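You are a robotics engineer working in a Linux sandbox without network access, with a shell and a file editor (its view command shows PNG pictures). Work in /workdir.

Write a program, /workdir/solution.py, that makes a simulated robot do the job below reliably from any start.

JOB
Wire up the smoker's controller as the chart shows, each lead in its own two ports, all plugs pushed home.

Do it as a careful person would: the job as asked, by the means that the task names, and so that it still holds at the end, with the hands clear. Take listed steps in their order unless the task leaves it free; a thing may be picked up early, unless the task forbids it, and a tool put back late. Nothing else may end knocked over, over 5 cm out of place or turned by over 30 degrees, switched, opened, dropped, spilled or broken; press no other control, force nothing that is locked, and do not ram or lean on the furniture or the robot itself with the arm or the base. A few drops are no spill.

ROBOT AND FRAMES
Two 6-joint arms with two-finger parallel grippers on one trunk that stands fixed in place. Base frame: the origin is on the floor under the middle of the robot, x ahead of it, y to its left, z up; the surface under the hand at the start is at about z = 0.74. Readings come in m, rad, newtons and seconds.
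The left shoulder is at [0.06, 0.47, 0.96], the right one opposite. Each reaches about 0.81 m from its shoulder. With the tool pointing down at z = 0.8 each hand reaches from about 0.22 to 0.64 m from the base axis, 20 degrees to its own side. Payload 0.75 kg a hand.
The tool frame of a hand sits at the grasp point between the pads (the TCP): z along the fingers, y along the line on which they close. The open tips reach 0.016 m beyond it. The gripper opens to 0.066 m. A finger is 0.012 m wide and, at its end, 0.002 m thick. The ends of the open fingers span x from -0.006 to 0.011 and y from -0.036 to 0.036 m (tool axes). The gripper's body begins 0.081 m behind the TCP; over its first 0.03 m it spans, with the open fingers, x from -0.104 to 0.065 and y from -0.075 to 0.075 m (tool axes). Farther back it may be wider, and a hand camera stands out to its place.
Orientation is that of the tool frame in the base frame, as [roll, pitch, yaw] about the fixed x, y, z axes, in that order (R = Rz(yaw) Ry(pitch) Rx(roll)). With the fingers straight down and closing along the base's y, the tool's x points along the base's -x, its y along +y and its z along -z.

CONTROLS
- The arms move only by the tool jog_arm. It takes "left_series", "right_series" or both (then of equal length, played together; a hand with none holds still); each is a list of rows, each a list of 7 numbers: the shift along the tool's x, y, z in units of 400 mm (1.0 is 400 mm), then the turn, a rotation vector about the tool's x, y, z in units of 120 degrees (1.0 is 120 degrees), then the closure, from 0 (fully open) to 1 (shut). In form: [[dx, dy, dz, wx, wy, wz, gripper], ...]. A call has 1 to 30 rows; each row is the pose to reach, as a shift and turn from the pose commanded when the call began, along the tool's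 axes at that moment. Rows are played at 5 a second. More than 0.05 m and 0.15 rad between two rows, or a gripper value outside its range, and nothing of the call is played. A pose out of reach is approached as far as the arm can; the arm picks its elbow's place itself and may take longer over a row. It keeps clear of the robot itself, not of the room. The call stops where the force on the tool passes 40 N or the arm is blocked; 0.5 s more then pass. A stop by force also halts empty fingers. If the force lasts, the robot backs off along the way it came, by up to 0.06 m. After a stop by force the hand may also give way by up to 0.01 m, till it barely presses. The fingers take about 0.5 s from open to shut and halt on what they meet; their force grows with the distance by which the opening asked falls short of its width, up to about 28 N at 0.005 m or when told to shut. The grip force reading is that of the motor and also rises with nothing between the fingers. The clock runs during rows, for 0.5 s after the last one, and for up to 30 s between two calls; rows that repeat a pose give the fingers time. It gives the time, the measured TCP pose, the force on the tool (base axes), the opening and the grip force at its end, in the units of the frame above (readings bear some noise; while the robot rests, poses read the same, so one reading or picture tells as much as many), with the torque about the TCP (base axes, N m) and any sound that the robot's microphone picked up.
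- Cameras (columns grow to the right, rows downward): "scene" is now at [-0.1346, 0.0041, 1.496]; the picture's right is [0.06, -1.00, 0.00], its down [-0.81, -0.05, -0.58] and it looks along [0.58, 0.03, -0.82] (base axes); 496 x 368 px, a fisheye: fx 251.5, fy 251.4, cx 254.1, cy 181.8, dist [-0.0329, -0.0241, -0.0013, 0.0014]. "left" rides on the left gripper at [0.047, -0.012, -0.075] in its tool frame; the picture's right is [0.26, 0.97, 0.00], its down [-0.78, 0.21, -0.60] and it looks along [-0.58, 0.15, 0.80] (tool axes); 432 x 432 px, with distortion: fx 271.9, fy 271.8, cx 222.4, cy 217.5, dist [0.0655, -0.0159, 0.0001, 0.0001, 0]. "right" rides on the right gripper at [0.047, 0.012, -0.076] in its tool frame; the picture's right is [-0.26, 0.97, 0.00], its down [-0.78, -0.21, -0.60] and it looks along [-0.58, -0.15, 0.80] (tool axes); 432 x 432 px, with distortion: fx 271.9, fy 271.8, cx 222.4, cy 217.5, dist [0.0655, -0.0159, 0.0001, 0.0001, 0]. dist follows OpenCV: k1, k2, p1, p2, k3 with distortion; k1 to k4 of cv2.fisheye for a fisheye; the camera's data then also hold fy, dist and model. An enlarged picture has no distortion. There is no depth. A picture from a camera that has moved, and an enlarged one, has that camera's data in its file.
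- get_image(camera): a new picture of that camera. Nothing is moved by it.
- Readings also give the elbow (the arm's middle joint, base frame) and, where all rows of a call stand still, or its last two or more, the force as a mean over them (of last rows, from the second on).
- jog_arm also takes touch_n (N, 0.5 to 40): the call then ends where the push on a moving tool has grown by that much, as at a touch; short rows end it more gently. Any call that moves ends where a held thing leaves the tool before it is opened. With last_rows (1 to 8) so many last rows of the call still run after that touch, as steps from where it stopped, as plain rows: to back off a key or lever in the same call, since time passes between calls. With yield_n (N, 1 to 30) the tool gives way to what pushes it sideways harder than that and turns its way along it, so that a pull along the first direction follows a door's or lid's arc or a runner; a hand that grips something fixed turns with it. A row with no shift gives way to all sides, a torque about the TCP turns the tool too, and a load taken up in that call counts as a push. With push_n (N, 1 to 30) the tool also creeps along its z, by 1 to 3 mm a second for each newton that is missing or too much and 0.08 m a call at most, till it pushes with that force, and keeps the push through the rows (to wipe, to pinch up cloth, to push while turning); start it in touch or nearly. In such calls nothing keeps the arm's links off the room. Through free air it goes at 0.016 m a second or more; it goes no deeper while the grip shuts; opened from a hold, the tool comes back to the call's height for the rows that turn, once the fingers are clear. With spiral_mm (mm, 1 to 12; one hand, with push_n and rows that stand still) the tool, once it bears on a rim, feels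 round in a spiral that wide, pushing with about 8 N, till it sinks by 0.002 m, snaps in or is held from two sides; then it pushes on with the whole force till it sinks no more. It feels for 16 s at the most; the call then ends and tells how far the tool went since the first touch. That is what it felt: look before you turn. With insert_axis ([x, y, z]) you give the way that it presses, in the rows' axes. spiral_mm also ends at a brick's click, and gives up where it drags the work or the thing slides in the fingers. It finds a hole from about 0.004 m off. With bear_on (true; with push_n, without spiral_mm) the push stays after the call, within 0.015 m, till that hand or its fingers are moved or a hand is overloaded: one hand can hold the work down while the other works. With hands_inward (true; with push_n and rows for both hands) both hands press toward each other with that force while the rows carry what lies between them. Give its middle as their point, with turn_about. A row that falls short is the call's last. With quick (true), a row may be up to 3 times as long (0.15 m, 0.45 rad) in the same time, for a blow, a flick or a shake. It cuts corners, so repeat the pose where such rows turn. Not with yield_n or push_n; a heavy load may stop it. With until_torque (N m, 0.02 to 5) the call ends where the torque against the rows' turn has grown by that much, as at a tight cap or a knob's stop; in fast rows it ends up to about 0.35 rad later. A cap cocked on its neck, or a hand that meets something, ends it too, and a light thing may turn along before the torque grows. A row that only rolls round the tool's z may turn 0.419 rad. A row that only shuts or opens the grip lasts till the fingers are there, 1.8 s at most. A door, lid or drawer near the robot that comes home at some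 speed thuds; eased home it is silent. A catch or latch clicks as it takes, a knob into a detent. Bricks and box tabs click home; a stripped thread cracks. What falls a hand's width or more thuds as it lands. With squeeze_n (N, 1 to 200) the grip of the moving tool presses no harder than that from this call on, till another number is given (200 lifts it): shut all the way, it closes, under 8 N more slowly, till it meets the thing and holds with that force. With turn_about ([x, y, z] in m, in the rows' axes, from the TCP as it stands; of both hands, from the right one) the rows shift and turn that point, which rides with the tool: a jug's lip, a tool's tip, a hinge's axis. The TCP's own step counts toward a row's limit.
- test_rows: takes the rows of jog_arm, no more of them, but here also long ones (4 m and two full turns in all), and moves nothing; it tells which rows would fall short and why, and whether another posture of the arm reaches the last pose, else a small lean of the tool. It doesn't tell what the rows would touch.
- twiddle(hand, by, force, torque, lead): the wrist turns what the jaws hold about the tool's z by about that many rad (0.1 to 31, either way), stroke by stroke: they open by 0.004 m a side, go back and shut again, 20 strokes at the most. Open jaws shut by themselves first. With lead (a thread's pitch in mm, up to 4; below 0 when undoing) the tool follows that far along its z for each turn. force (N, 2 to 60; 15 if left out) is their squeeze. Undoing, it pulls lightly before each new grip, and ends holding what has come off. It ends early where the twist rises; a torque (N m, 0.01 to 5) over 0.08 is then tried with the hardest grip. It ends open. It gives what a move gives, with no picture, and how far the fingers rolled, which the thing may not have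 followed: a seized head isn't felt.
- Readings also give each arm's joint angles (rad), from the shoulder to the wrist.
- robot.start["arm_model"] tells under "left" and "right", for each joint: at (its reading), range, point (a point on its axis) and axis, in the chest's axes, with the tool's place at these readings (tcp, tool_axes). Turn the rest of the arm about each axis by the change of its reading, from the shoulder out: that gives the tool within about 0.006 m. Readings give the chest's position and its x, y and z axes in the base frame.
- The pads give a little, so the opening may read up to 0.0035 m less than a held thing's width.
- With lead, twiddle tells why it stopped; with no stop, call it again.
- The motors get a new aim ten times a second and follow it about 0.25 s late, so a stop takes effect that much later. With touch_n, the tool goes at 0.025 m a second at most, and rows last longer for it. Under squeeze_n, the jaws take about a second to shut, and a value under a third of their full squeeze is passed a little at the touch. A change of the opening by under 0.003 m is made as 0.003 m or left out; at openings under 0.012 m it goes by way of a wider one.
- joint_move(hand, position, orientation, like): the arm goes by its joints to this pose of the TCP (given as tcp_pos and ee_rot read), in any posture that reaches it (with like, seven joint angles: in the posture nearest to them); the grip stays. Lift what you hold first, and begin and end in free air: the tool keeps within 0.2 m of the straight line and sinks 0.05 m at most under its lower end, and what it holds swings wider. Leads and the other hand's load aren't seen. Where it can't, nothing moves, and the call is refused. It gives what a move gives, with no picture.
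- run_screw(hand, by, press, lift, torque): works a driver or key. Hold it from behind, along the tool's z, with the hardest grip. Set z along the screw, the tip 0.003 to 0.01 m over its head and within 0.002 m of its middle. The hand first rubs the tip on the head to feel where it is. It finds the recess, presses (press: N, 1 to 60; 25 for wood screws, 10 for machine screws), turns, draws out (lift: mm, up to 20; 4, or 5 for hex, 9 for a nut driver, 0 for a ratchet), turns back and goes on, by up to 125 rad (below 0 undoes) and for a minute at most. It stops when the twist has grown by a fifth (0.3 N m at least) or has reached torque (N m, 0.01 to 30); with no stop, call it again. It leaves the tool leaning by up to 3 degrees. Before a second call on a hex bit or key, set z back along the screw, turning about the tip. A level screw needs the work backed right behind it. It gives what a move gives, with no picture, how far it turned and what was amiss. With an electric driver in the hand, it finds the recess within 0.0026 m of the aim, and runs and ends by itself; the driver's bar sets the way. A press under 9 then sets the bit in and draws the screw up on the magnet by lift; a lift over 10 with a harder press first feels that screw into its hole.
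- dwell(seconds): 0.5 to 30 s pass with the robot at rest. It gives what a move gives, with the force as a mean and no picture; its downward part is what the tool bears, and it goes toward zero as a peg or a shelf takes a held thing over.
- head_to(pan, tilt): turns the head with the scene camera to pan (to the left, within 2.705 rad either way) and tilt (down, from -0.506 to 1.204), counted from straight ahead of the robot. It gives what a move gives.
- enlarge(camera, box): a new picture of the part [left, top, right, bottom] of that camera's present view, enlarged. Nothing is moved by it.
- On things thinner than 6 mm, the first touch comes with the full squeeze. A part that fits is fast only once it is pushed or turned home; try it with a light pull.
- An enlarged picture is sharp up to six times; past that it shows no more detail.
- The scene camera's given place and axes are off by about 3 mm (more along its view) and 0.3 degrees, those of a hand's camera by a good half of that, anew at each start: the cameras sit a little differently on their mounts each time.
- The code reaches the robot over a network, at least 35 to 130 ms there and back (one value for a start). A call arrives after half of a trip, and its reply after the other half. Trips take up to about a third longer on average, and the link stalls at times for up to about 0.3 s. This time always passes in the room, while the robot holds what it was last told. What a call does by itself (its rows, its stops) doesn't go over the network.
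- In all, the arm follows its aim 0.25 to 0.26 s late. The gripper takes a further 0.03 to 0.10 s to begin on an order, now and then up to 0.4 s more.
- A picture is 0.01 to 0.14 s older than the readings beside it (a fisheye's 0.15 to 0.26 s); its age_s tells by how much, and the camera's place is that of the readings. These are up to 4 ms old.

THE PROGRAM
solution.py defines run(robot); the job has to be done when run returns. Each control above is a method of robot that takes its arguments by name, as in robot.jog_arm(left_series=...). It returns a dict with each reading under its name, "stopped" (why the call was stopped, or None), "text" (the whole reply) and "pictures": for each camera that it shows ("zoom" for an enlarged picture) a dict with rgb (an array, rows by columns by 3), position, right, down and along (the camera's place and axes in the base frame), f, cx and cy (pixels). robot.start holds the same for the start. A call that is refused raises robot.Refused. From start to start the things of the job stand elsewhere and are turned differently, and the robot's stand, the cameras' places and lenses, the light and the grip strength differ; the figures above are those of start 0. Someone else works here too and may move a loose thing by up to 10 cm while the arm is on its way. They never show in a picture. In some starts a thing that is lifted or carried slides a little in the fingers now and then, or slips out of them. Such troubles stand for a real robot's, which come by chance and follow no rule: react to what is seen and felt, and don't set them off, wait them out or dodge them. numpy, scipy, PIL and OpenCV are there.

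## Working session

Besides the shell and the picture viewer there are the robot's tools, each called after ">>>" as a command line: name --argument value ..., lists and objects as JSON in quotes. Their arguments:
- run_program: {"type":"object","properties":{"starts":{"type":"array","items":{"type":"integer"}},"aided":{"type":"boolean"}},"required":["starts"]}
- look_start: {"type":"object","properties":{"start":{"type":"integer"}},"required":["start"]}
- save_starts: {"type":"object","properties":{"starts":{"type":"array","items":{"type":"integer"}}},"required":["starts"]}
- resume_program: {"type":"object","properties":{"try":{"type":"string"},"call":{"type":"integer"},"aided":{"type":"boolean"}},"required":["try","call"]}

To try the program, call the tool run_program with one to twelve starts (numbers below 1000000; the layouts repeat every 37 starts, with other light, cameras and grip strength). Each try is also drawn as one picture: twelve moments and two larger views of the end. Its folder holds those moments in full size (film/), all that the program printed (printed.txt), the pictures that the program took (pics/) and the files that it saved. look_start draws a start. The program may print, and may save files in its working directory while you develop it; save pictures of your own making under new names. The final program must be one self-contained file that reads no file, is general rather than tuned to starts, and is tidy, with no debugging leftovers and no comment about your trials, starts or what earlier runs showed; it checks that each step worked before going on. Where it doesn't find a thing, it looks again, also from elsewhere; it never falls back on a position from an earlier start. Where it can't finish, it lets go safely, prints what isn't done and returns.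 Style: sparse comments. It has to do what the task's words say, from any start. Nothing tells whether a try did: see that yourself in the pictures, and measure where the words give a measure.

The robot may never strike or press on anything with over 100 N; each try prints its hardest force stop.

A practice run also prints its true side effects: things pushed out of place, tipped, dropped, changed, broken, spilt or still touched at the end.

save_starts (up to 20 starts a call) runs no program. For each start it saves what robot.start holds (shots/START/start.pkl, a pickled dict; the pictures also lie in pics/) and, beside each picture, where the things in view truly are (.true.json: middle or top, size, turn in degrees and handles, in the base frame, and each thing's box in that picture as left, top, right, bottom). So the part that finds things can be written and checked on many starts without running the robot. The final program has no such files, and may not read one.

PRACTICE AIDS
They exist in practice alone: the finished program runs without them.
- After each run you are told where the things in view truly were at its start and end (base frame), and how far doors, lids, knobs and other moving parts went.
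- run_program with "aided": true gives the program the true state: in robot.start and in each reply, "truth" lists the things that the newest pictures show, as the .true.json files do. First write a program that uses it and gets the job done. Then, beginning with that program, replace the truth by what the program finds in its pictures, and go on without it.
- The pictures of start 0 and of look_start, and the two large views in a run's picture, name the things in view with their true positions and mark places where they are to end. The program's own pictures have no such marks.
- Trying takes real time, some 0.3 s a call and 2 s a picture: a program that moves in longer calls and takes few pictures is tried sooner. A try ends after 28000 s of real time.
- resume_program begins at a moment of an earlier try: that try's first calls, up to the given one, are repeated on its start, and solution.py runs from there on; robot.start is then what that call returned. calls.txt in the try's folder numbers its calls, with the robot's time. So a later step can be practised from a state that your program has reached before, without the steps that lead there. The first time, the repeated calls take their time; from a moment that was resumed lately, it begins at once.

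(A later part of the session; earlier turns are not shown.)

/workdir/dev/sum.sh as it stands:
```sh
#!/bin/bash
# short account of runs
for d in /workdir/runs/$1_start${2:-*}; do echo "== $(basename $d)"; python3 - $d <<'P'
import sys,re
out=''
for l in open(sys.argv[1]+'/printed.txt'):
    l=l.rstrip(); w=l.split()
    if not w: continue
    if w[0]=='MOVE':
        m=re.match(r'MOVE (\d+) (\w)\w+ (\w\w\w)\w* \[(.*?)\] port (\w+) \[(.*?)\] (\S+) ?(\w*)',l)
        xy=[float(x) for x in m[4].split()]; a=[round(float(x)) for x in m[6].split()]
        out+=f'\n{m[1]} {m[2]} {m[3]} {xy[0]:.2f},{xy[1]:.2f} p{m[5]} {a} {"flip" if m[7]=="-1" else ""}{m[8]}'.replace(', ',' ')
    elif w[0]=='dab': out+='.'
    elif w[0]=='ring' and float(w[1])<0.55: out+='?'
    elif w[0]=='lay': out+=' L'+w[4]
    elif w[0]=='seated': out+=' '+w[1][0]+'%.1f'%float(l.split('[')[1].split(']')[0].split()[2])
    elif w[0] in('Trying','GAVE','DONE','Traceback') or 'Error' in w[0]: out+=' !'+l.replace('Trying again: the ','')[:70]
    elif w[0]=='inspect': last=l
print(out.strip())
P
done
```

>>> run_program --starts '[149,152,154,155,156,159,162,165,227,231,203,198]'

```text
start 149: the program ran to its end; ended at 899 s after 625 calls; force stops 0; side effects: none; picture: runs/047_start149/film.png
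truly, at the start (base frame, m): red lead middle [0.454, 0.293, 0.743]; red plug middle [0.472, 0.459, 0.747], turned 1.0 degrees; red plug middle [0.466, 0.128, 0.747], turned 2.0 degrees; orange lead middle [0.413, -0.256, 0.743]; orange plug middle [0.441, -0.093, 0.747], turned 1.0 degrees; orange plug middle [0.378, -0.417, 0.747], turned -2.0 degrees; purple lead middle [0.333, 0.245, 0.743]; purple plug middle [0.352, 0.41, 0.747], turned 3.0 degrees; purple plug middle [0.314, 0.081, 0.747], turned -3.0 degrees; yellow lead middle [0.369, 0.176, 0.743]; yellow plug middle [0.409, 0.339, 0.747], turned -4.0 degrees; yellow plug middle [0.328, 0.013, 0.747], turned -11.0 degrees; green lead middle [0.3, -0.257, 0.743]; green plug middle [0.284, -0.09, 0.747], turned 9.0 degrees; green plug middle [0.315, -0.425, 0.747], turned 12.0 degrees; blue lead middle [0.42, -0.226, 0.744]
truly, at the end (base frame, m): red lead middle [0.507, 0.153, 0.84]; red plug middle [0.515, 0.013, 0.815], turned -34.0 degrees; orange lead middle [0.535, 0.141, 0.873]; orange plug middle [0.503, 0.195, 0.797], turned -61.0 degrees; purple lead middle [0.51, 0.048, 0.834]; purple plug middle [0.504, 0.12, 0.798], turned -143.0 degrees; yellow lead middle [0.533, -0.11, 0.849]; yellow plug middle [0.503, -0.2, 0.795], turned -154.0 degrees; yellow plug middle [0.516, -0.022, 0.812], turned 152.0 degrees; green lead middle [0.511, -0.215, 0.816]; green plug middle [0.516, -0.128, 0.812], turned -170.0 degrees; green plug middle [0.503, -0.275, 0.795], turned 156.0 degrees; blue lead middle [0.512, -0.223, 0.849]; blue plug middle [0.503, -0.349, 0.797], turned -28.0 degrees
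 0.5 6.7] [ 2. -0.5 11.9] 
  push 11 [-0.6 0.4 3.9] [ 7.4 -7.5 14.8] 
  push 15 [-1.4977 0.8988 -0.9025] [ 6.1 -5. 19.9] snap
 stands 0.6062 [-1.3688 0.2748 0.2169]
 seated True [-1.3688 0.2748 0.2169] [ 0.0059 -0.0378 -0.9993]
MARK 622 t 897
inspect 1:0.82/-0.4 0:0.62/0.3 2:0.68/0.5 6:0.66/-0.2 7:0.75/-0.4 8:0.87/-0.3 9:0.84/-0.4 10:0.82/-0.7 11:0.83/-0.2 3:0.72/-0.3 5:0.79/0.2 4:0.56/-0.2
DONE

start 152: the program ran to its end; ended at 903 s after 657 calls; force stops 0; side effects: none; picture: runs/047_start152/film.png
truly, at the start (base frame, m): red lead middle [0.429, 0.305, 0.749]; red plug middle [0.391, 0.467, 0.747], turned -164.0 degrees; red plug middle [0.465, 0.142, 0.747], turned 10.0 degrees; orange lead middle [0.449, -0.272, 0.743]; orange plug middle [0.393, -0.116, 0.748], turned -149.0 degrees; purple lead middle [0.324, 0.233, 0.743]; purple plug middle [0.304, 0.397, 0.747], turned 6.0 degrees; purple plug middle [0.38, 0.082, 0.747], turned 31.0 degrees; yellow lead middle [0.379, 0.24, 0.744]; yellow plug middle [0.44, 0.397, 0.747], turned -20.0 degrees; yellow plug middle [0.302, 0.09, 0.748], turned 162.0 degrees; green lead middle [0.397, -0.174, 0.743]; green plug middle [0.4, -0.006, 0.747], turned 4.0 degrees; green plug middle [0.393, -0.342, 0.747], turned 6.0 degrees; blue lead middle [0.3, -0.229, 0.743]; blue plug middle [0.317, -0.064, 0.747], turned -4.0 degrees
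truly, at the end (base frame, m): red lead middle [0.519, 0.192, 0.829]; red plug middle [0.503, 0.319, 0.797], turned -13.0 degrees; orange lead middle [0.511, 0.137, 0.834]; purple lead middle [0.507, 0.102, 0.839]; purple plug middle [0.516, -0.007, 0.814], turned 17.0 degrees; yellow lead middle [0.53, -0.067, 0.875]; yellow plug middle [0.503, -0.15, 0.795], turned 116.0 degrees; yellow plug middle [0.516, 0.027, 0.812], turned 157.0 degrees; green lead middle [0.499, -0.145, 0.818]; green plug middle [0.516, -0.078, 0.812], turned -135.0 degrees; green plug middle [0.503, -0.225, 0.795], turned 155.0 degrees; blue lead middle [0.513, -0.182, 0.84]; blue plug middle [0.503, -0.298, 0.798], turned 164.0 degrees
2] [ 5.6 -6.1 10.7] 
  push 11 [-0.2 -0.1 3. ] [ 7.4 -7.2 14.9] 
  push 15 [-0.9846 0.0761 -1.5675] [ 7. -6.6 19. ] snap
 stands 0.7188 [-0.3266 -0.2244 -0.0902]
 seated True [-0.3266 -0.2244 -0.0902] [ 0.0075 -0.0112 -0.9999]
MARK 654 t 901
inspect 1:0.84/-0.5 0:0.76/-0.1 2:0.60/-0.7 6:0.54/-0.0 7:0.68/0.4 8:0.85/-0.1 9:0.83/-0.6 10:0.74/-0.9 11:0.80/-0.3 3:0.84/-0.0 5:0.55/1.0 4:0.77/-0.3
DONE

start 154: the program ran to its end; ended at 808 s after 574 calls; force stops 0; side effects: none; picture: runs/047_start154/film.png
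truly, at the start (base frame, m): red lead middle [0.291, 0.158, 0.743]; red plug middle [0.284, 0.324, 0.747], turned 7.0 degrees; orange lead middle [0.374, -0.225, 0.743]; orange plug middle [0.403, -0.062, 0.747], turned 0.0 degrees; orange plug middle [0.345, -0.388, 0.747], turned -7.0 degrees; purple lead middle [0.324, 0.248, 0.743]; purple plug middle [0.264, 0.403, 0.747], turned 31.0 degrees; purple plug middle [0.384, 0.094, 0.747], turned 25.0 degrees; yellow lead middle [0.36, 0.084, 0.743]; yellow plug middle [0.371, 0.252, 0.747], turned 1.0 degrees; yellow plug middle [0.352, -0.083, 0.747], turned -1.0 degrees; green lead middle [0.231, -0.198, 0.743]; blue lead middle [0.278, -0.304, 0.743]; wiring chart middle [0.709, -0.013, 0.873], turned -87.0 degrees
truly, at the end (base frame, m): red lead middle [0.468, 0.095, 0.845]; red plug middle [0.453, 0.219, 0.797], turned 125.0 degrees; orange lead middle [0.466, 0.045, 0.823]; orange plug middle [0.453, 0.144, 0.797], turned -147.0 degrees; purple lead middle [0.456, -0.008, 0.833]; purple plug middle [0.466, -0.107, 0.814], turned 117.0 degrees; yellow lead middle [0.487, -0.165, 0.876]; yellow plug middle [0.466, -0.073, 0.812], turned -22.0 degrees; yellow plug middle [0.453, -0.25, 0.795], turned 158.0 degrees; green lead middle [0.455, -0.276, 0.829]; green plug middle [0.466, -0.178, 0.812], turned 152.0 degrees; green plug middle [0.453, -0.325, 0.795], turned 149.0 degrees; blue lead middle [0.467, -0.271, 0.843]; blue plug middle [0.453, -0.398, 0.798], turned -20.0 degrees
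.1 13.6] [ 1.1 23.1] 0.0137
  push 12 [-0.2 -0.5 3.9] [ 7.6 5.6 16.3] 
  push 16 [-0.9371 -0.3241 -0.2686] [ 8.9 6.5 19.8] snap
 stands 0.8938 [-0.6183 -0.1748 -0.3882]
 seated True [-0.6183 -0.1748 -0.3882] [ 0.0062 0.0057 -1.  ]
MARK 571 t 806
inspect 1:0.78/0.2 0:0.80/-0.1 2:0.61/0.1 6:0.53/0.9 7:0.64/0.4 8:0.84/-0.2 9:0.79/-0.3 10:0.82/-0.6 11:0.83/0.4 3:0.82/-1.1 5:0.73/0.6 4:0.68/-0.9
DONE

start 155: the program ran to its end; ended at 872 s after 613 calls; force stops 0; side effects: none; picture: runs/047_start155/film.png
truly, at the start (base frame, m): red lead middle [0.375, 0.204, 0.743]; red plug middle [0.368, 0.37, 0.747], turned 6.0 degrees; red plug middle [0.38, 0.039, 0.747], turned 9.0 degrees; orange lead middle [0.386, -0.323, 0.743]; orange plug middle [0.42, -0.486, 0.747], turned -174.0 degrees; purple lead middle [0.26, 0.216, 0.743]; yellow lead middle [0.309, 0.129, 0.743]; yellow plug middle [0.329, 0.296, 0.747], turned 3.0 degrees; green lead middle [0.225, -0.363, 0.743]; green plug middle [0.24, -0.531, 0.747], turned 12.0 degrees; blue lead middle [0.26, -0.201, 0.743]; wiring chart middle [0.749, -0.131, 0.873], turned -84.0 degrees
truly, at the end (base frame, m): red lead middle [0.458, 0.101, 0.841]; red plug middle [0.466, -0.037, 0.814], turned 11.0 degrees; orange lead middle [0.472, 0.063, 0.828]; orange plug middle [0.466, -0.002, 0.814], turned 4.0 degrees; purple lead middle [0.465, -0.008, 0.84]; yellow lead middle [0.488, -0.161, 0.851]; yellow plug middle [0.453, -0.25, 0.795], turned 159.0 degrees; yellow plug middle [0.466, -0.073, 0.812], turned 143.0 degrees; green lead middle [0.461, -0.273, 0.833]; green plug middle [0.466, -0.178, 0.812], turned 129.0 degrees; green plug middle [0.453, -0.325, 0.795], turned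 -177.0 degrees; blue lead middle [0.456, -0.279, 0.84]; blue plug middle [0.453, -0.398, 0.798], turned 167.0 degrees
] [ 0.3258 -1.2882 -0.7198]
  push 7 [0.3 0.4 5.3] [ 2.5 -1.5 10.2] 
  push 11 [ 0.3315 0.1709 -0.4293] [ 4.2 -7.4 14. ] snap
 stands 0.6312 [-0.0661 0.3298 -0.1188]
 seated True [-0.0661 0.3298 -0.1188] [ 0.0052 -0.0451 -0.999 ]
MARK 610 t 870
inspect 1:0.81/0.8 0:0.79/0.7 2:0.81/-0.3 6:0.59/0.0 7:0.86/-0.2 8:0.86/-0.3 9:0.86/-0.4 10:0.78/-1.0 11:0.84/0.0 3:0.82/-0.4 5:0.72/1.2 4:0.66/-0.1
DONE

start 156: the program ran to its end; ended at 819 s after 548 calls; force stops 0; side effects: none; picture: runs/047_start156/film.png
truly, at the start (base frame, m): red lead middle [0.348, 0.24, 0.744]; red plug middle [0.31, 0.402, 0.747], turned -179.0 degrees; red plug middle [0.411, 0.086, 0.747], turned 23.0 degrees; orange lead middle [0.358, -0.118, 0.743]; orange plug middle [0.313, 0.041, 0.747], turned 25.0 degrees; orange plug middle [0.402, -0.278, 0.747], turned 19.0 degrees; purple lead middle [0.242, 0.256, 0.743]; yellow lead middle [0.365, 0.225, 0.743]; yellow plug middle [0.379, 0.391, 0.747], turned 1.0 degrees; yellow plug middle [0.352, 0.059, 0.747], turned 1.0 degrees; green lead middle [0.242, -0.173, 0.743]; blue lead middle [0.348, -0.294, 0.743]; blue plug middle [0.303, -0.134, 0.747], turned 18.0 degrees; blue plug middle [0.391, -0.454, 0.747], turned 170.0 degrees; wiring chart middle [0.687, 0.053, 0.873], turned -91.0 degrees
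truly, at the end (base frame, m): red lead middle [0.458, 0.189, 0.853]; red plug middle [0.453, 0.319, 0.797], turned -165.0 degrees; orange lead middle [0.461, 0.146, 0.835]; orange plug middle [0.466, 0.097, 0.814], turned -19.0 degrees; purple lead middle [0.449, 0.099, 0.847]; purple plug middle [0.454, 0.17, 0.798], turned -146.0 degrees; yellow lead middle [0.489, -0.056, 0.852]; yellow plug middle [0.453, -0.15, 0.795], turned 118.0 degrees; yellow plug middle [0.466, 0.027, 0.812], turned 162.0 degrees; green lead middle [0.448, -0.177, 0.844]; green plug middle [0.453, -0.225, 0.795], turned -40.0 degrees; green plug middle [0.466, -0.078, 0.812], turned -139.0 degrees; blue lead middle [0.459, -0.173, 0.852]; blue plug middle [0.453, -0.299, 0.798], turned -17.0 degrees
0.1 5.3] [ 0.8 3.4 12.3] 
  push 11 [ 0. -0.1 2.5] [ 1.2 2.1 17.6] 
  push 15 [-0.1984 -0.095 -1.8425] [-0.4 7.5 21.3] snap
 stands 0.6438 [-0.5107 0.0294 -0.2857]
 seated True [-0.5107 0.0294 -0.2857] [-0.0112 -0.007 -0.9999]
MARK 545 t 817
inspect 1:0.82/-0.1 0:0.76/-0.3 2:0.66/0.2 6:0.46/-0.2 7:0.66/-0.5 8:0.87/-0.5 9:0.82/-0.6 10:0.69/-0.5 11:0.81/-0.3 3:0.86/-0.2 5:0.80/0.2 4:0.64/-0.9
DONE

start 159: the program ran to its end; ended at 1021 s after 722 calls; force stops 0; side effects: none; picture: runs/047_start159/film.png
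truly, at the start (base frame, m): red lead middle [0.422, 0.119, 0.744]; red plug middle [0.417, 0.284, 0.747], turned 2.0 degrees; red plug middle [0.426, -0.047, 0.748], turned -163.0 degrees; orange lead middle [0.492, -0.284, 0.743]; orange plug middle [0.516, -0.122, 0.747], turned -4.0 degrees; orange plug middle [0.419, -0.431, 0.747], turned 129.0 degrees; purple lead middle [0.337, 0.138, 0.743]; purple plug middle [0.326, 0.303, 0.747], turned 14.0 degrees; purple plug middle [0.348, -0.027, 0.747], turned 7.0 degrees; yellow lead middle [0.443, 0.027, 0.743]; yellow plug middle [0.495, 0.187, 0.747], turned -11.0 degrees; yellow plug middle [0.39, -0.132, 0.747], turned -14.0 degrees; green lead middle [0.337, -0.313, 0.743]; green plug middle [0.324, -0.146, 0.747], turned 8.0 degrees; green plug middle [0.349, -0.481, 0.747], turned 11.0 degrees; blue lead middle [0.5, -0.383, 0.745]
truly, at the end (base frame, m): red lead middle [0.567, 0.045, 0.849]; red plug middle [0.566, -0.086, 0.815], turned 135.0 degrees; orange lead middle [0.558, 0.052, 0.829]; orange plug middle [0.553, 0.095, 0.798], turned 132.0 degrees; purple lead middle [0.564, -0.086, 0.857]; purple plug middle [0.566, -0.158, 0.814], turned 171.0 degrees; yellow lead middle [0.555, -0.227, 0.837]; yellow plug middle [0.566, -0.123, 0.812], turned 102.0 degrees; yellow plug middle [0.553, -0.3, 0.795], turned 161.0 degrees; green lead middle [0.561, -0.317, 0.817]; green plug middle [0.566, -0.228, 0.812], turned 171.0 degrees; green plug middle [0.553, -0.375, 0.795], turned 157.0 degrees; blue lead middle [0.564, -0.324, 0.85]; blue plug middle [0.553, -0.449, 0.797], turned -9.0 degrees
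 0.3 6.2] [ 4.2 -4.6 11.1] 
  push 11 [0.1 0.9 3. ] [-0.8 3. 19.1] 
  push 15 [-0.3209 1.117 -0.9671] [ 7. -11.4 19.6] snap
 stands 0.6125 [ 0.3472 0.1812 -0.3881]
 seated True [ 0.3472 0.1812 -0.3881] [-0.0076 -0.0038 -1.  ]
MARK 719 t 1020
inspect 1:0.67/-0.4 0:0.70/-0.3 2:0.84/-0.6 6:0.86/-0.2 7:0.85/-0.0 8:0.83/0.1 9:0.86/-0.1 10:0.77/-0.6 11:0.66/0.1 3:0.61/-0.8 5:0.79/-0.4 4:0.59/-0.6
DONE

start 162: the program ran to its end; ended at 906 s after 631 calls; force stops 0; side effects: none; picture: runs/047_start162/film.png
truly, at the start (base frame, m): red lead middle [0.319, 0.212, 0.743]; red plug middle [0.318, 0.378, 0.747], turned 4.0 degrees; red plug middle [0.319, 0.046, 0.747], turned 7.0 degrees; orange lead middle [0.351, -0.313, 0.743]; orange plug middle [0.349, -0.147, 0.747], turned 10.0 degrees; orange plug middle [0.352, -0.479, 0.747], turned 4.0 degrees; purple lead middle [0.246, 0.251, 0.743]; purple plug middle [0.255, 0.086, 0.747], turned 6.0 degrees; yellow lead middle [0.365, 0.149, 0.743]; yellow plug middle [0.365, 0.317, 0.747], turned 10.0 degrees; yellow plug middle [0.365, -0.019, 0.747], turned 3.0 degrees; green lead middle [0.245, -0.326, 0.743]; green plug middle [0.245, -0.494, 0.747], turned 7.0 degrees; blue lead middle [0.309, -0.295, 0.743]; blue plug middle [0.308, -0.129, 0.747], turned 3.0 degrees; blue plug middle [0.31, -0.46, 0.747], turned 155.0 degrees
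truly, at the end (base frame, m): red lead middle [0.458, 0.134, 0.847]; red plug middle [0.466, 0.014, 0.815], turned 157.0 degrees; orange lead middle [0.484, 0.143, 0.873]; purple lead middle [0.448, 0.051, 0.854]; purple plug middle [0.453, 0.12, 0.797], turned -142.0 degrees; yellow lead middle [0.46, -0.129, 0.832]; yellow plug middle [0.466, -0.023, 0.812], turned -27.0 degrees; yellow plug middle [0.453, -0.201, 0.795], turned 145.0 degrees; green lead middle [0.463, -0.185, 0.883]; green plug middle [0.466, -0.128, 0.812], turned 11.0 degrees; green plug middle [0.453, -0.275, 0.795], turned -129.0 degrees; blue lead middle [0.459, -0.224, 0.847]; blue plug middle [0.453, -0.349, 0.797], turned -14.0 degrees
.0364 -0.6287 -0.4338]
  push 7 [-0.7 -0.3 6.4] [ 1.6 -2.8 11.2] 
  push 11 [-0.9894 -0.1044 -0.1877] [ 4.1 -5.6 14.2] snap
 stands 0.675 [-0.4053 -0.1677 -0.0786]
 seated True [-0.4053 -0.1677 -0.0786] [ 0.0035 -0.0163 -0.9999]
MARK 628 t 904
inspect 1:0.84/-0.4 0:0.78/0.0 2:0.69/-0.0 6:0.68/-0.1 7:0.86/0.1 8:0.86/0.1 9:0.84/-0.5 10:0.84/-1.0 11:0.62/0.5 3:0.82/-0.8 5:0.81/-0.2 4:0.81/-0.2
DONE

start 165: the program ran to its end; ended at 862 s after 609 calls; force stops 0; side effects: none; picture: runs/047_start165/film.png
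truly, at the start (base frame, m): red lead middle [0.487, 0.222, 0.743]; red plug middle [0.471, 0.387, 0.747], turned 9.0 degrees; red plug middle [0.502, 0.057, 0.747], turned 12.0 degrees; orange lead middle [0.413, -0.232, 0.743]; orange plug middle [0.409, -0.066, 0.747], turned 11.0 degrees; orange plug middle [0.417, -0.398, 0.747], turned 5.0 degrees; purple lead middle [0.389, 0.164, 0.744]; purple plug middle [0.397, 0.33, 0.747], turned 177.0 degrees; purple plug middle [0.381, -0.001, 0.747], turned -4.0 degrees; yellow lead middle [0.384, 0.101, 0.743]; yellow plug middle [0.436, 0.261, 0.747], turned -11.0 degrees; yellow plug middle [0.332, -0.059, 0.747], turned -14.0 degrees; green lead middle [0.365, -0.332, 0.743]; green plug middle [0.357, -0.165, 0.747], turned 7.0 degrees; green plug middle [0.373, -0.5, 0.747], turned 10.0 degrees; blue lead middle [0.432, -0.3, 0.743]
truly, at the end (base frame, m): red lead middle [0.563, 0.102, 0.838]; red plug middle [0.566, -0.037, 0.815], turned 0.0 degrees; orange lead middle [0.573, 0.093, 0.881]; orange plug middle [0.553, 0.145, 0.797], turned -23.0 degrees; purple lead middle [0.561, -0.039, 0.833]; purple plug middle [0.553, 0.069, 0.797], turned -119.0 degrees; yellow lead middle [0.555, -0.179, 0.849]; yellow plug middle [0.566, -0.073, 0.812], turned 86.0 degrees; yellow plug middle [0.553, -0.25, 0.795], turned 156.0 degrees; green lead middle [0.552, -0.277, 0.834]; green plug middle [0.553, -0.325, 0.795], turned -26.0 degrees; green plug middle [0.566, -0.178, 0.812], turned -171.0 degrees; blue lead middle [0.557, -0.281, 0.838]; blue plug middle [0.566, -0.144, 0.815], turned 149.0 degrees; blue plug middle [0.553, -0.398, 0.798], turned 163.0 degrees
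 0 0.014 [-1.5 1.6 -7.1] [12. 12.8 -8.9] 
 stands 0.8313 [-1.2 -0.1 3.7]
  push 11 [ 1.2626 -0.8726 1.5895] [ 6.2 2.9 14.4] snap
 stands 0.6813 [-0.8537 -0.0295 0.0629]
 seated True [-0.8537 -0.0295 0.0629] [ 0.0024 0.0048 -1.  ]
MARK 606 t 860
inspect 1:0.79/0.3 0:0.75/0.7 2:0.68/0.3 6:0.78/-0.8 7:0.69/0.2 8:0.70/-0.6 9:0.55/-0.5 10:0.71/-1.3 11:0.84/-0.3 3:0.77/-0.7 5:0.68/0.6 4:0.61/-3.7
DONE

start 227: the program ran to its end; ended at 866 s after 567 calls; force stops 0; side effects: none; picture: runs/047_start227/film.png
truly, at the start (base frame, m): red lead middle [0.361, 0.235, 0.743]; red plug middle [0.38, 0.07, 0.747], turned 13.0 degrees; orange lead middle [0.456, -0.303, 0.743]; orange plug middle [0.43, -0.137, 0.747], turned 16.0 degrees; purple lead middle [0.279, 0.161, 0.743]; yellow lead middle [0.429, 0.132, 0.743]; yellow plug middle [0.398, 0.297, 0.747], turned 21.0 degrees; yellow plug middle [0.461, -0.033, 0.747], turned 14.0 degrees; green lead middle [0.273, -0.311, 0.743]; green plug middle [0.286, -0.479, 0.747], turned 12.0 degrees; blue lead middle [0.374, -0.175, 0.743]; blue plug middle [0.408, -0.013, 0.747], turned -10.0 degrees; blue plug middle [0.338, -0.337, 0.747], turned 143.0 degrees
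truly, at the end (base frame, m): red lead middle [0.52, 0.14, 0.842]; red plug middle [0.503, 0.269, 0.798], turned 173.0 degrees; orange lead middle [0.507, 0.141, 0.845]; purple lead middle [0.503, 0.048, 0.832]; yellow lead middle [0.528, -0.114, 0.882]; yellow plug middle [0.516, -0.022, 0.812], turned -15.0 degrees; yellow plug middle [0.503, -0.2, 0.795], turned 135.0 degrees; green lead middle [0.521, -0.185, 0.882]; green plug middle [0.516, -0.127, 0.812], turned 13.0 degrees; green plug middle [0.503, -0.275, 0.795], turned -149.0 degrees; blue lead middle [0.506, -0.232, 0.839]; blue plug middle [0.516, -0.094, 0.815], turned -150.0 degrees; blue plug middle [0.503, -0.347, 0.798], turned 152.0 degrees
.2] [ 2.7 -3.3 12. ] 
  push 11 [ 0.8 -0.4 3.7] [-3.5 8.9 17.1] 
  push 15 [ 0.2533 -0.4531 -0.7501] [ 1.1 0. 21.1] snap
 stands 0.6562 [ 0.2444 -0.1756 -0.5674]
 seated True [ 0.2444 -0.1756 -0.5674] [-0.01  -0.0092 -0.9999]
MARK 564 t 864
inspect 1:0.88/-0.4 0:0.78/-0.6 2:0.66/-0.3 6:0.62/-0.6 7:0.71/-0.5 8:0.87/-0.7 9:0.83/-0.9 10:0.82/-1.3 11:0.82/-0.5 3:0.81/-0.8 5:0.64/0.4 4:0.81/-0.2
DONE

start 231: the program ran to its end; ended at 723 s after 506 calls; force stops 0; side effects: none; picture: runs/047_start231/film.png
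truly, at the start (base frame, m): red lead middle [0.354, 0.153, 0.743]; red plug middle [0.373, 0.318, 0.747], turned -3.0 degrees; red plug middle [0.334, -0.011, 0.747], turned 0.0 degrees; orange lead middle [0.448, -0.258, 0.744]; orange plug middle [0.466, -0.092, 0.747], turned 0.0 degrees; orange plug middle [0.456, -0.423, 0.747], turned 157.0 degrees; purple lead middle [0.304, 0.211, 0.743]; purple plug middle [0.336, 0.373, 0.747], turned -1.0 degrees; purple plug middle [0.272, 0.048, 0.747], turned -8.0 degrees; yellow lead middle [0.42, 0.231, 0.743]; yellow plug middle [0.427, 0.399, 0.747], turned 8.0 degrees; yellow plug middle [0.413, 0.063, 0.747], turned 1.0 degrees; green lead middle [0.298, -0.262, 0.743]; green plug middle [0.292, -0.094, 0.747], turned 6.0 degrees; green plug middle [0.302, -0.43, 0.747], turned 9.0 degrees; blue lead middle [0.444, -0.344, 0.743]
truly, at the end (base frame, m): red lead middle [0.514, 0.143, 0.836]; red plug middle [0.516, 0.013, 0.814], turned 41.0 degrees; red plug middle [0.503, 0.269, 0.797], turned 172.0 degrees; orange lead middle [0.514, 0.138, 0.887]; orange plug middle [0.503, 0.195, 0.797], turned 32.0 degrees; purple lead middle [0.511, 0.051, 0.831]; yellow lead middle [0.534, -0.117, 0.88]; yellow plug middle [0.503, -0.2, 0.795], turned 158.0 degrees; green lead middle [0.503, -0.227, 0.84]; green plug middle [0.503, -0.275, 0.795], turned -24.0 degrees; green plug middle [0.516, -0.128, 0.812], turned -154.0 degrees; blue lead middle [0.505, -0.23, 0.842]; blue plug middle [0.503, -0.348, 0.798], turned 151.0 degrees
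 0.5 -0.  5.5] [ 4.2 -2.6 10.7] 
  push 11 [ 0.4 -0.1 3.8] [ 0.8 0.2 19.6] 
  push 15 [-0.8332 0.0649 -0.4454] [ 2.  1.6 24.3] snap
 stands 0.8 [-1.0053 -0.2583 0.0242]
 seated True [-1.0053 -0.2583 0.0242] [ 0.0041 0.0044 -1.  ]
MARK 503 t 722
inspect 1:0.79/0.0 0:0.78/0.4 2:0.62/0.9 6:0.76/-0.2 7:0.85/0.4 8:0.87/-0.2 9:0.85/-0.5 10:0.78/-0.7 11:0.82/-0.2 3:0.82/-0.6 5:0.62/0.4 4:0.69/-0.4
DONE

start 203: the program ran to its end; ended at 3090 s after 2017 calls; force stops 11, the hardest at 40 N; side effects: none; picture: runs/047_start203/film.png
truly, at the start (base frame, m): red lead middle [0.427, 0.196, 0.745]; red plug middle [0.388, 0.357, 0.747], turned 13.0 degrees; red plug middle [0.463, 0.035, 0.747], turned -167.0 degrees; orange lead middle [0.422, -0.195, 0.743]; orange plug middle [0.405, -0.03, 0.747], turned 16.0 degrees; orange plug middle [0.439, -0.36, 0.747], turned 9.0 degrees; purple lead middle [0.269, 0.221, 0.743]; purple plug middle [0.279, 0.386, 0.747], turned 6.0 degrees; purple plug middle [0.259, 0.055, 0.747], turned 0.0 degrees; yellow lead middle [0.427, 0.27, 0.743]; yellow plug middle [0.456, 0.436, 0.747], turned 1.0 degrees; yellow plug middle [0.398, 0.105, 0.747], turned -7.0 degrees; green lead middle [0.31, -0.056, 0.743]; green plug middle [0.318, 0.112, 0.747], turned 3.0 degrees; green plug middle [0.301, -0.224, 0.747], turned 9.0 degrees; blue lead middle [0.334, -0.127, 0.745]
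truly, at the end (base frame, m): red lead middle [0.512, 0.238, 0.84]; orange lead middle [0.514, 0.229, 0.815]; purple lead middle [0.508, 0.143, 0.845]; purple plug middle [0.502, 0.219, 0.798], turned 107.0 degrees; yellow lead middle [0.367, -0.071, 0.758]; yellow plug middle [0.316, -0.05, 0.748], turned -83.0 degrees; yellow plug middle [0.402, -0.064, 0.748], turned 171.0 degrees; green lead middle [0.482, -0.107, 0.851]; green plug middle [0.516, -0.028, 0.813], turned 167.0 degrees; blue lead middle [0.509, -0.131, 0.846]; blue plug middle [0.516, 0.005, 0.815], turned 159.0 degrees
 sight 4 0.8688 [ 0.4009 -0.0579 0.7491] [-0.1933 -0.9809 0.0237]
 sight 4 0.8625 [ 0.4009 -0.058  0.748 ] [-0.1936 -0.9809 0.0206]
 down [24. 45. 0.] 0.0502 [-0.6462 -0.2472 -0.352 ] [1.5 3. 3.3]
Trying again: the fingers did not shut on the yellow plug alone.
GAVE UP too many tries failed
Not done: the yellow plug is not home in its box.
Not done: the yellow plug is not home in the controller.

start 198: the program ran to its end; ended at 1102 s after 736 calls; force stops 3, the hardest at 46 N; side effects: none; picture: runs/047_start198/film.png
truly, at the start (base frame, m): red lead middle [0.31, 0.235, 0.743]; red plug middle [0.293, 0.399, 0.747], turned 10.0 degrees; red plug middle [0.327, 0.07, 0.747], turned 13.0 degrees; orange lead middle [0.375, -0.18, 0.743]; orange plug middle [0.353, -0.016, 0.747], turned 17.0 degrees; orange plug middle [0.396, -0.344, 0.747], turned 11.0 degrees; purple lead middle [0.231, 0.251, 0.743]; purple plug middle [0.242, 0.086, 0.747], turned 7.0 degrees; yellow lead middle [0.4, 0.278, 0.743]; yellow plug middle [0.376, 0.113, 0.747], turned -10.0 degrees; green lead middle [0.239, -0.196, 0.743]; green plug middle [0.222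, -0.029, 0.747], turned 10.0 degrees; green plug middle [0.255, -0.363, 0.747], turned 13.0 degrees; blue lead middle [0.284, -0.186, 0.743]; blue plug middle [0.259, -0.023, 0.747], turned 11.0 degrees; blue plug middle [0.308, -0.35, 0.747], turned 163.0 degrees
truly, at the end (base frame, m): red lead middle [0.458, 0.182, 0.84]; red plug middle [0.466, 0.066, 0.815], turned 169.0 degrees; orange lead middle [0.467, 0.146, 0.837]; orange plug middle [0.466, 0.097, 0.814], turned 29.0 degrees; purple lead middle [0.451, 0.098, 0.841]; purple plug middle [0.453, 0.17, 0.797], turned -152.0 degrees; yellow lead middle [0.455, -0.074, 0.831]; yellow plug middle [0.453, -0.15, 0.795], turned 120.0 degrees; green lead middle [0.459, -0.161, 0.826]; green plug middle [0.466, -0.078, 0.812], turned 173.0 degrees; green plug middle [0.453, -0.225, 0.795], turned 174.0 degrees; blue lead middle [0.456, -0.18, 0.84]; blue plug middle [0.453, -0.298, 0.798], turned 150.0 degrees
. 0.] [ 0.4487 0.7717 -1.0633]
  push 7 [0.7 0.9 5.1] [ 4.8 -5.8 11.3] 
  push 11 [ 0.5859 1.5109 -0.1234] [ 3.9 -1.7 13.6] snap
 stands 0.6687 [-0.2591 0.0786 -0.5213]
 seated True [-0.2591 0.0786 -0.5213] [-0.013 -0.0053 -0.9999]
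MARK 733 t 1101
inspect 1:0.84/0.4 0:0.80/0.3 2:0.71/0.0 6:0.56/-0.5 7:0.50/0.3 8:0.87/-0.4 9:0.81/-0.7 10:0.53/0.0 11:0.57/0.2 3:0.72/0.3 5:0.63/1.1 4:0.62/-0.1
DONE
```

```bash
cd /workdir && ls && dev/sum.sh 047 203 2>&1 | head -150
```

```text
__pycache__
dev
pics
runs
shots
solution.py
src
src_021
src_022
src_025
src_029
src_030
src_032
src_034
src_037
src_042
src_046
src_047
start0
== 047_start203
74 r ora 0.41,-0.04 pNone [0 0 0 0] 
116 l ora 0.33,0.21 p1 [40 0 0 -70]  L0.17.. T0.2
160 l ora 0.55,0.49 pNone [-20 0 0 0] 
185 l ora 0.51,0.29 p1 [40 0 0 -70] UNPLUG L0.17. T0.0
227 l ora 0.39,0.47 p6 [40 -15 0 0] . T-0.1
263 l red 0.40,0.36 p0 [32 0 20 -60]  L0.17. T0.2
304 l red 0.52,0.56 p7 [24 0 0 0] . T0.5
339 l pur 0.29,0.39 p2 [40 0 40 -20]  L0.17. T2.4
421 l pur 0.51,0.22 p2 [40 0 40 -20] UNPLUG L0.17. T2.1
506 l pur 0.51,0.22 p2 [40 0 40 -20] UNPLUG L0.17.. T-0.4
548 l pur 0.51,0.22 p2 [40 0 40 -20] UNPLUG L0.17.. T0.3
638 l pur 0.28,0.28 p9 [40 0 0 0] . T-0.1
678 l yel 0.46,0.42 p8 [40 -15 0 -60]  !yellow plug is held by the very tips.
708 l yel 0.46,0.42 pNone [20 30 0 0] flip !fingers did not shut on the yellow plug alone.
728 r blu 0.37,-0.29 p5 [40 0 -10 50]  L0.17. T-0.0
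765 r blu 0.38,-0.36 p10 [40 0 10 0] . T-0.5
800 r gre 0.32,0.11 p4 [40 0 -40 20]  L0.17. T-0.7
840 r gre 0.32,-0.31 p11 [32 0 0 0]  !green plug sits badly in the fingers.
864 r gre 0.34,-0.31 p11 [24 0 0 0] . T-0.3
904 l yel 0.47,0.43 pNone [-20 15 0 0] 
941 r yel 0.38,0.04 p3 [40 0 -30 30]  L0.17. T-0.4
978 r yel 0.51,-0.10 p3 [40 0 -30 30] UNPLUG L0.17. T-0.6
1020 r yel 0.51,-0.10 p3 [40 0 -30 30] UNPLUG L0.17.. T-0.3
1068 r yel 0.51,-0.10 p3 [40 0 -30 30] UNPLUG !yellow plug does not come out in the fingers.
1093 l yel 0.51,-0.10 p3 [40 -40 -40 20] UNPLUG L0.17. T0.3
1134 l yel 0.51,-0.10 p3 [40 -40 -40 20] UNPLUG L0.17. T-0.1
1180 l yel 0.51,-0.10 p3 [40 -40 -40 20] UNPLUG !yellow plug does not come out in the fingers.
1206 r yel 0.51,-0.10 p3 [32 -10 -20 40] UNPLUG L0.17. T-0.5
1245 r yel 0.51,-0.10 p3 [32 -10 -20 40] UNPLUG L0.17.. T-0.3
1298 r yel 0.51,-0.10 p3 [32 -10 -20 40] UNPLUG L0.17 !yellow plug is not seen in the fingers.
1333 l blu 0.52,0.01 p10 [40 -10 -10 0] UNPLUG. T0.0
1385 r yel 0.39,-0.14 pNone [0 0 0 0] 
1435 r yel 0.36,-0.03 p8 [32 0 20 -30]  L0.17... T-0.2
1488 l yel 0.52,0.08 p3 [32 0 -30 30] UNPLUG L0.17. T-0.8
1532 l yel 0.51,-0.10 p3 [32 -30 -30 30] UNPLUG L0.17..... T-0.5
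1613 l yel 0.51,-0.10 p3 [32 -30 -30 30] UNPLUG L0.17...... T-0.7
1694 l yel 0.51,-0.10 p3 [32 -30 -30 30] UNPLUG L0.17 !left arm stopped in row 8 (left hand): the force on the tool passed it
1737 r yel 0.44,-0.06 p3 [40 15 -30 30]  !fingers did not shut on the yellow plug alone.
1764 l yel 0.44,-0.07 p3 [40 0 -40 20]  L0.17. T-0.0
1808 r yel 0.51,-0.10 p3 [24 10 -20 40] UNPLUG !yellow plug does not come out in the fingers.
1834 l yel 0.51,-0.10 p3 [24 -30 -30 30] UNPLUG !fingers did not shut on the yellow plug alone.
1854 r yel 0.51,-0.10 p3 [32 -20 -20 40] UNPLUG !fingers did not shut on the yellow plug alone.
1872 l yel 0.51,-0.10 p3 [40 -40 -40 20] UNPLUG !fingers did not shut on the yellow plug alone.
1892 r yel 0.51,-0.10 p3 [40 -30 -30 30] UNPLUG !fingers did not shut on the yellow plug alone.
1910 l yel 0.51,-0.10 p3 [32 -30 -30 30] UNPLUG L0.17 !left arm stopped in row 7 (left hand): the force on the tool passed it
1947 l yel 0.42,-0.05 p3 [40 15 -40 20]  !fingers did not shut on the yellow plug alone.
1973 l yel 0.41,-0.06 p3 [32 0 -30 30]  !fingers did not shut on the yellow plug alone.
2000 r yel 0.41,-0.06 p3 [24 30 -20 40]  !fingers did not shut on the yellow plug alone. !GAVE UP too many tries failed
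```

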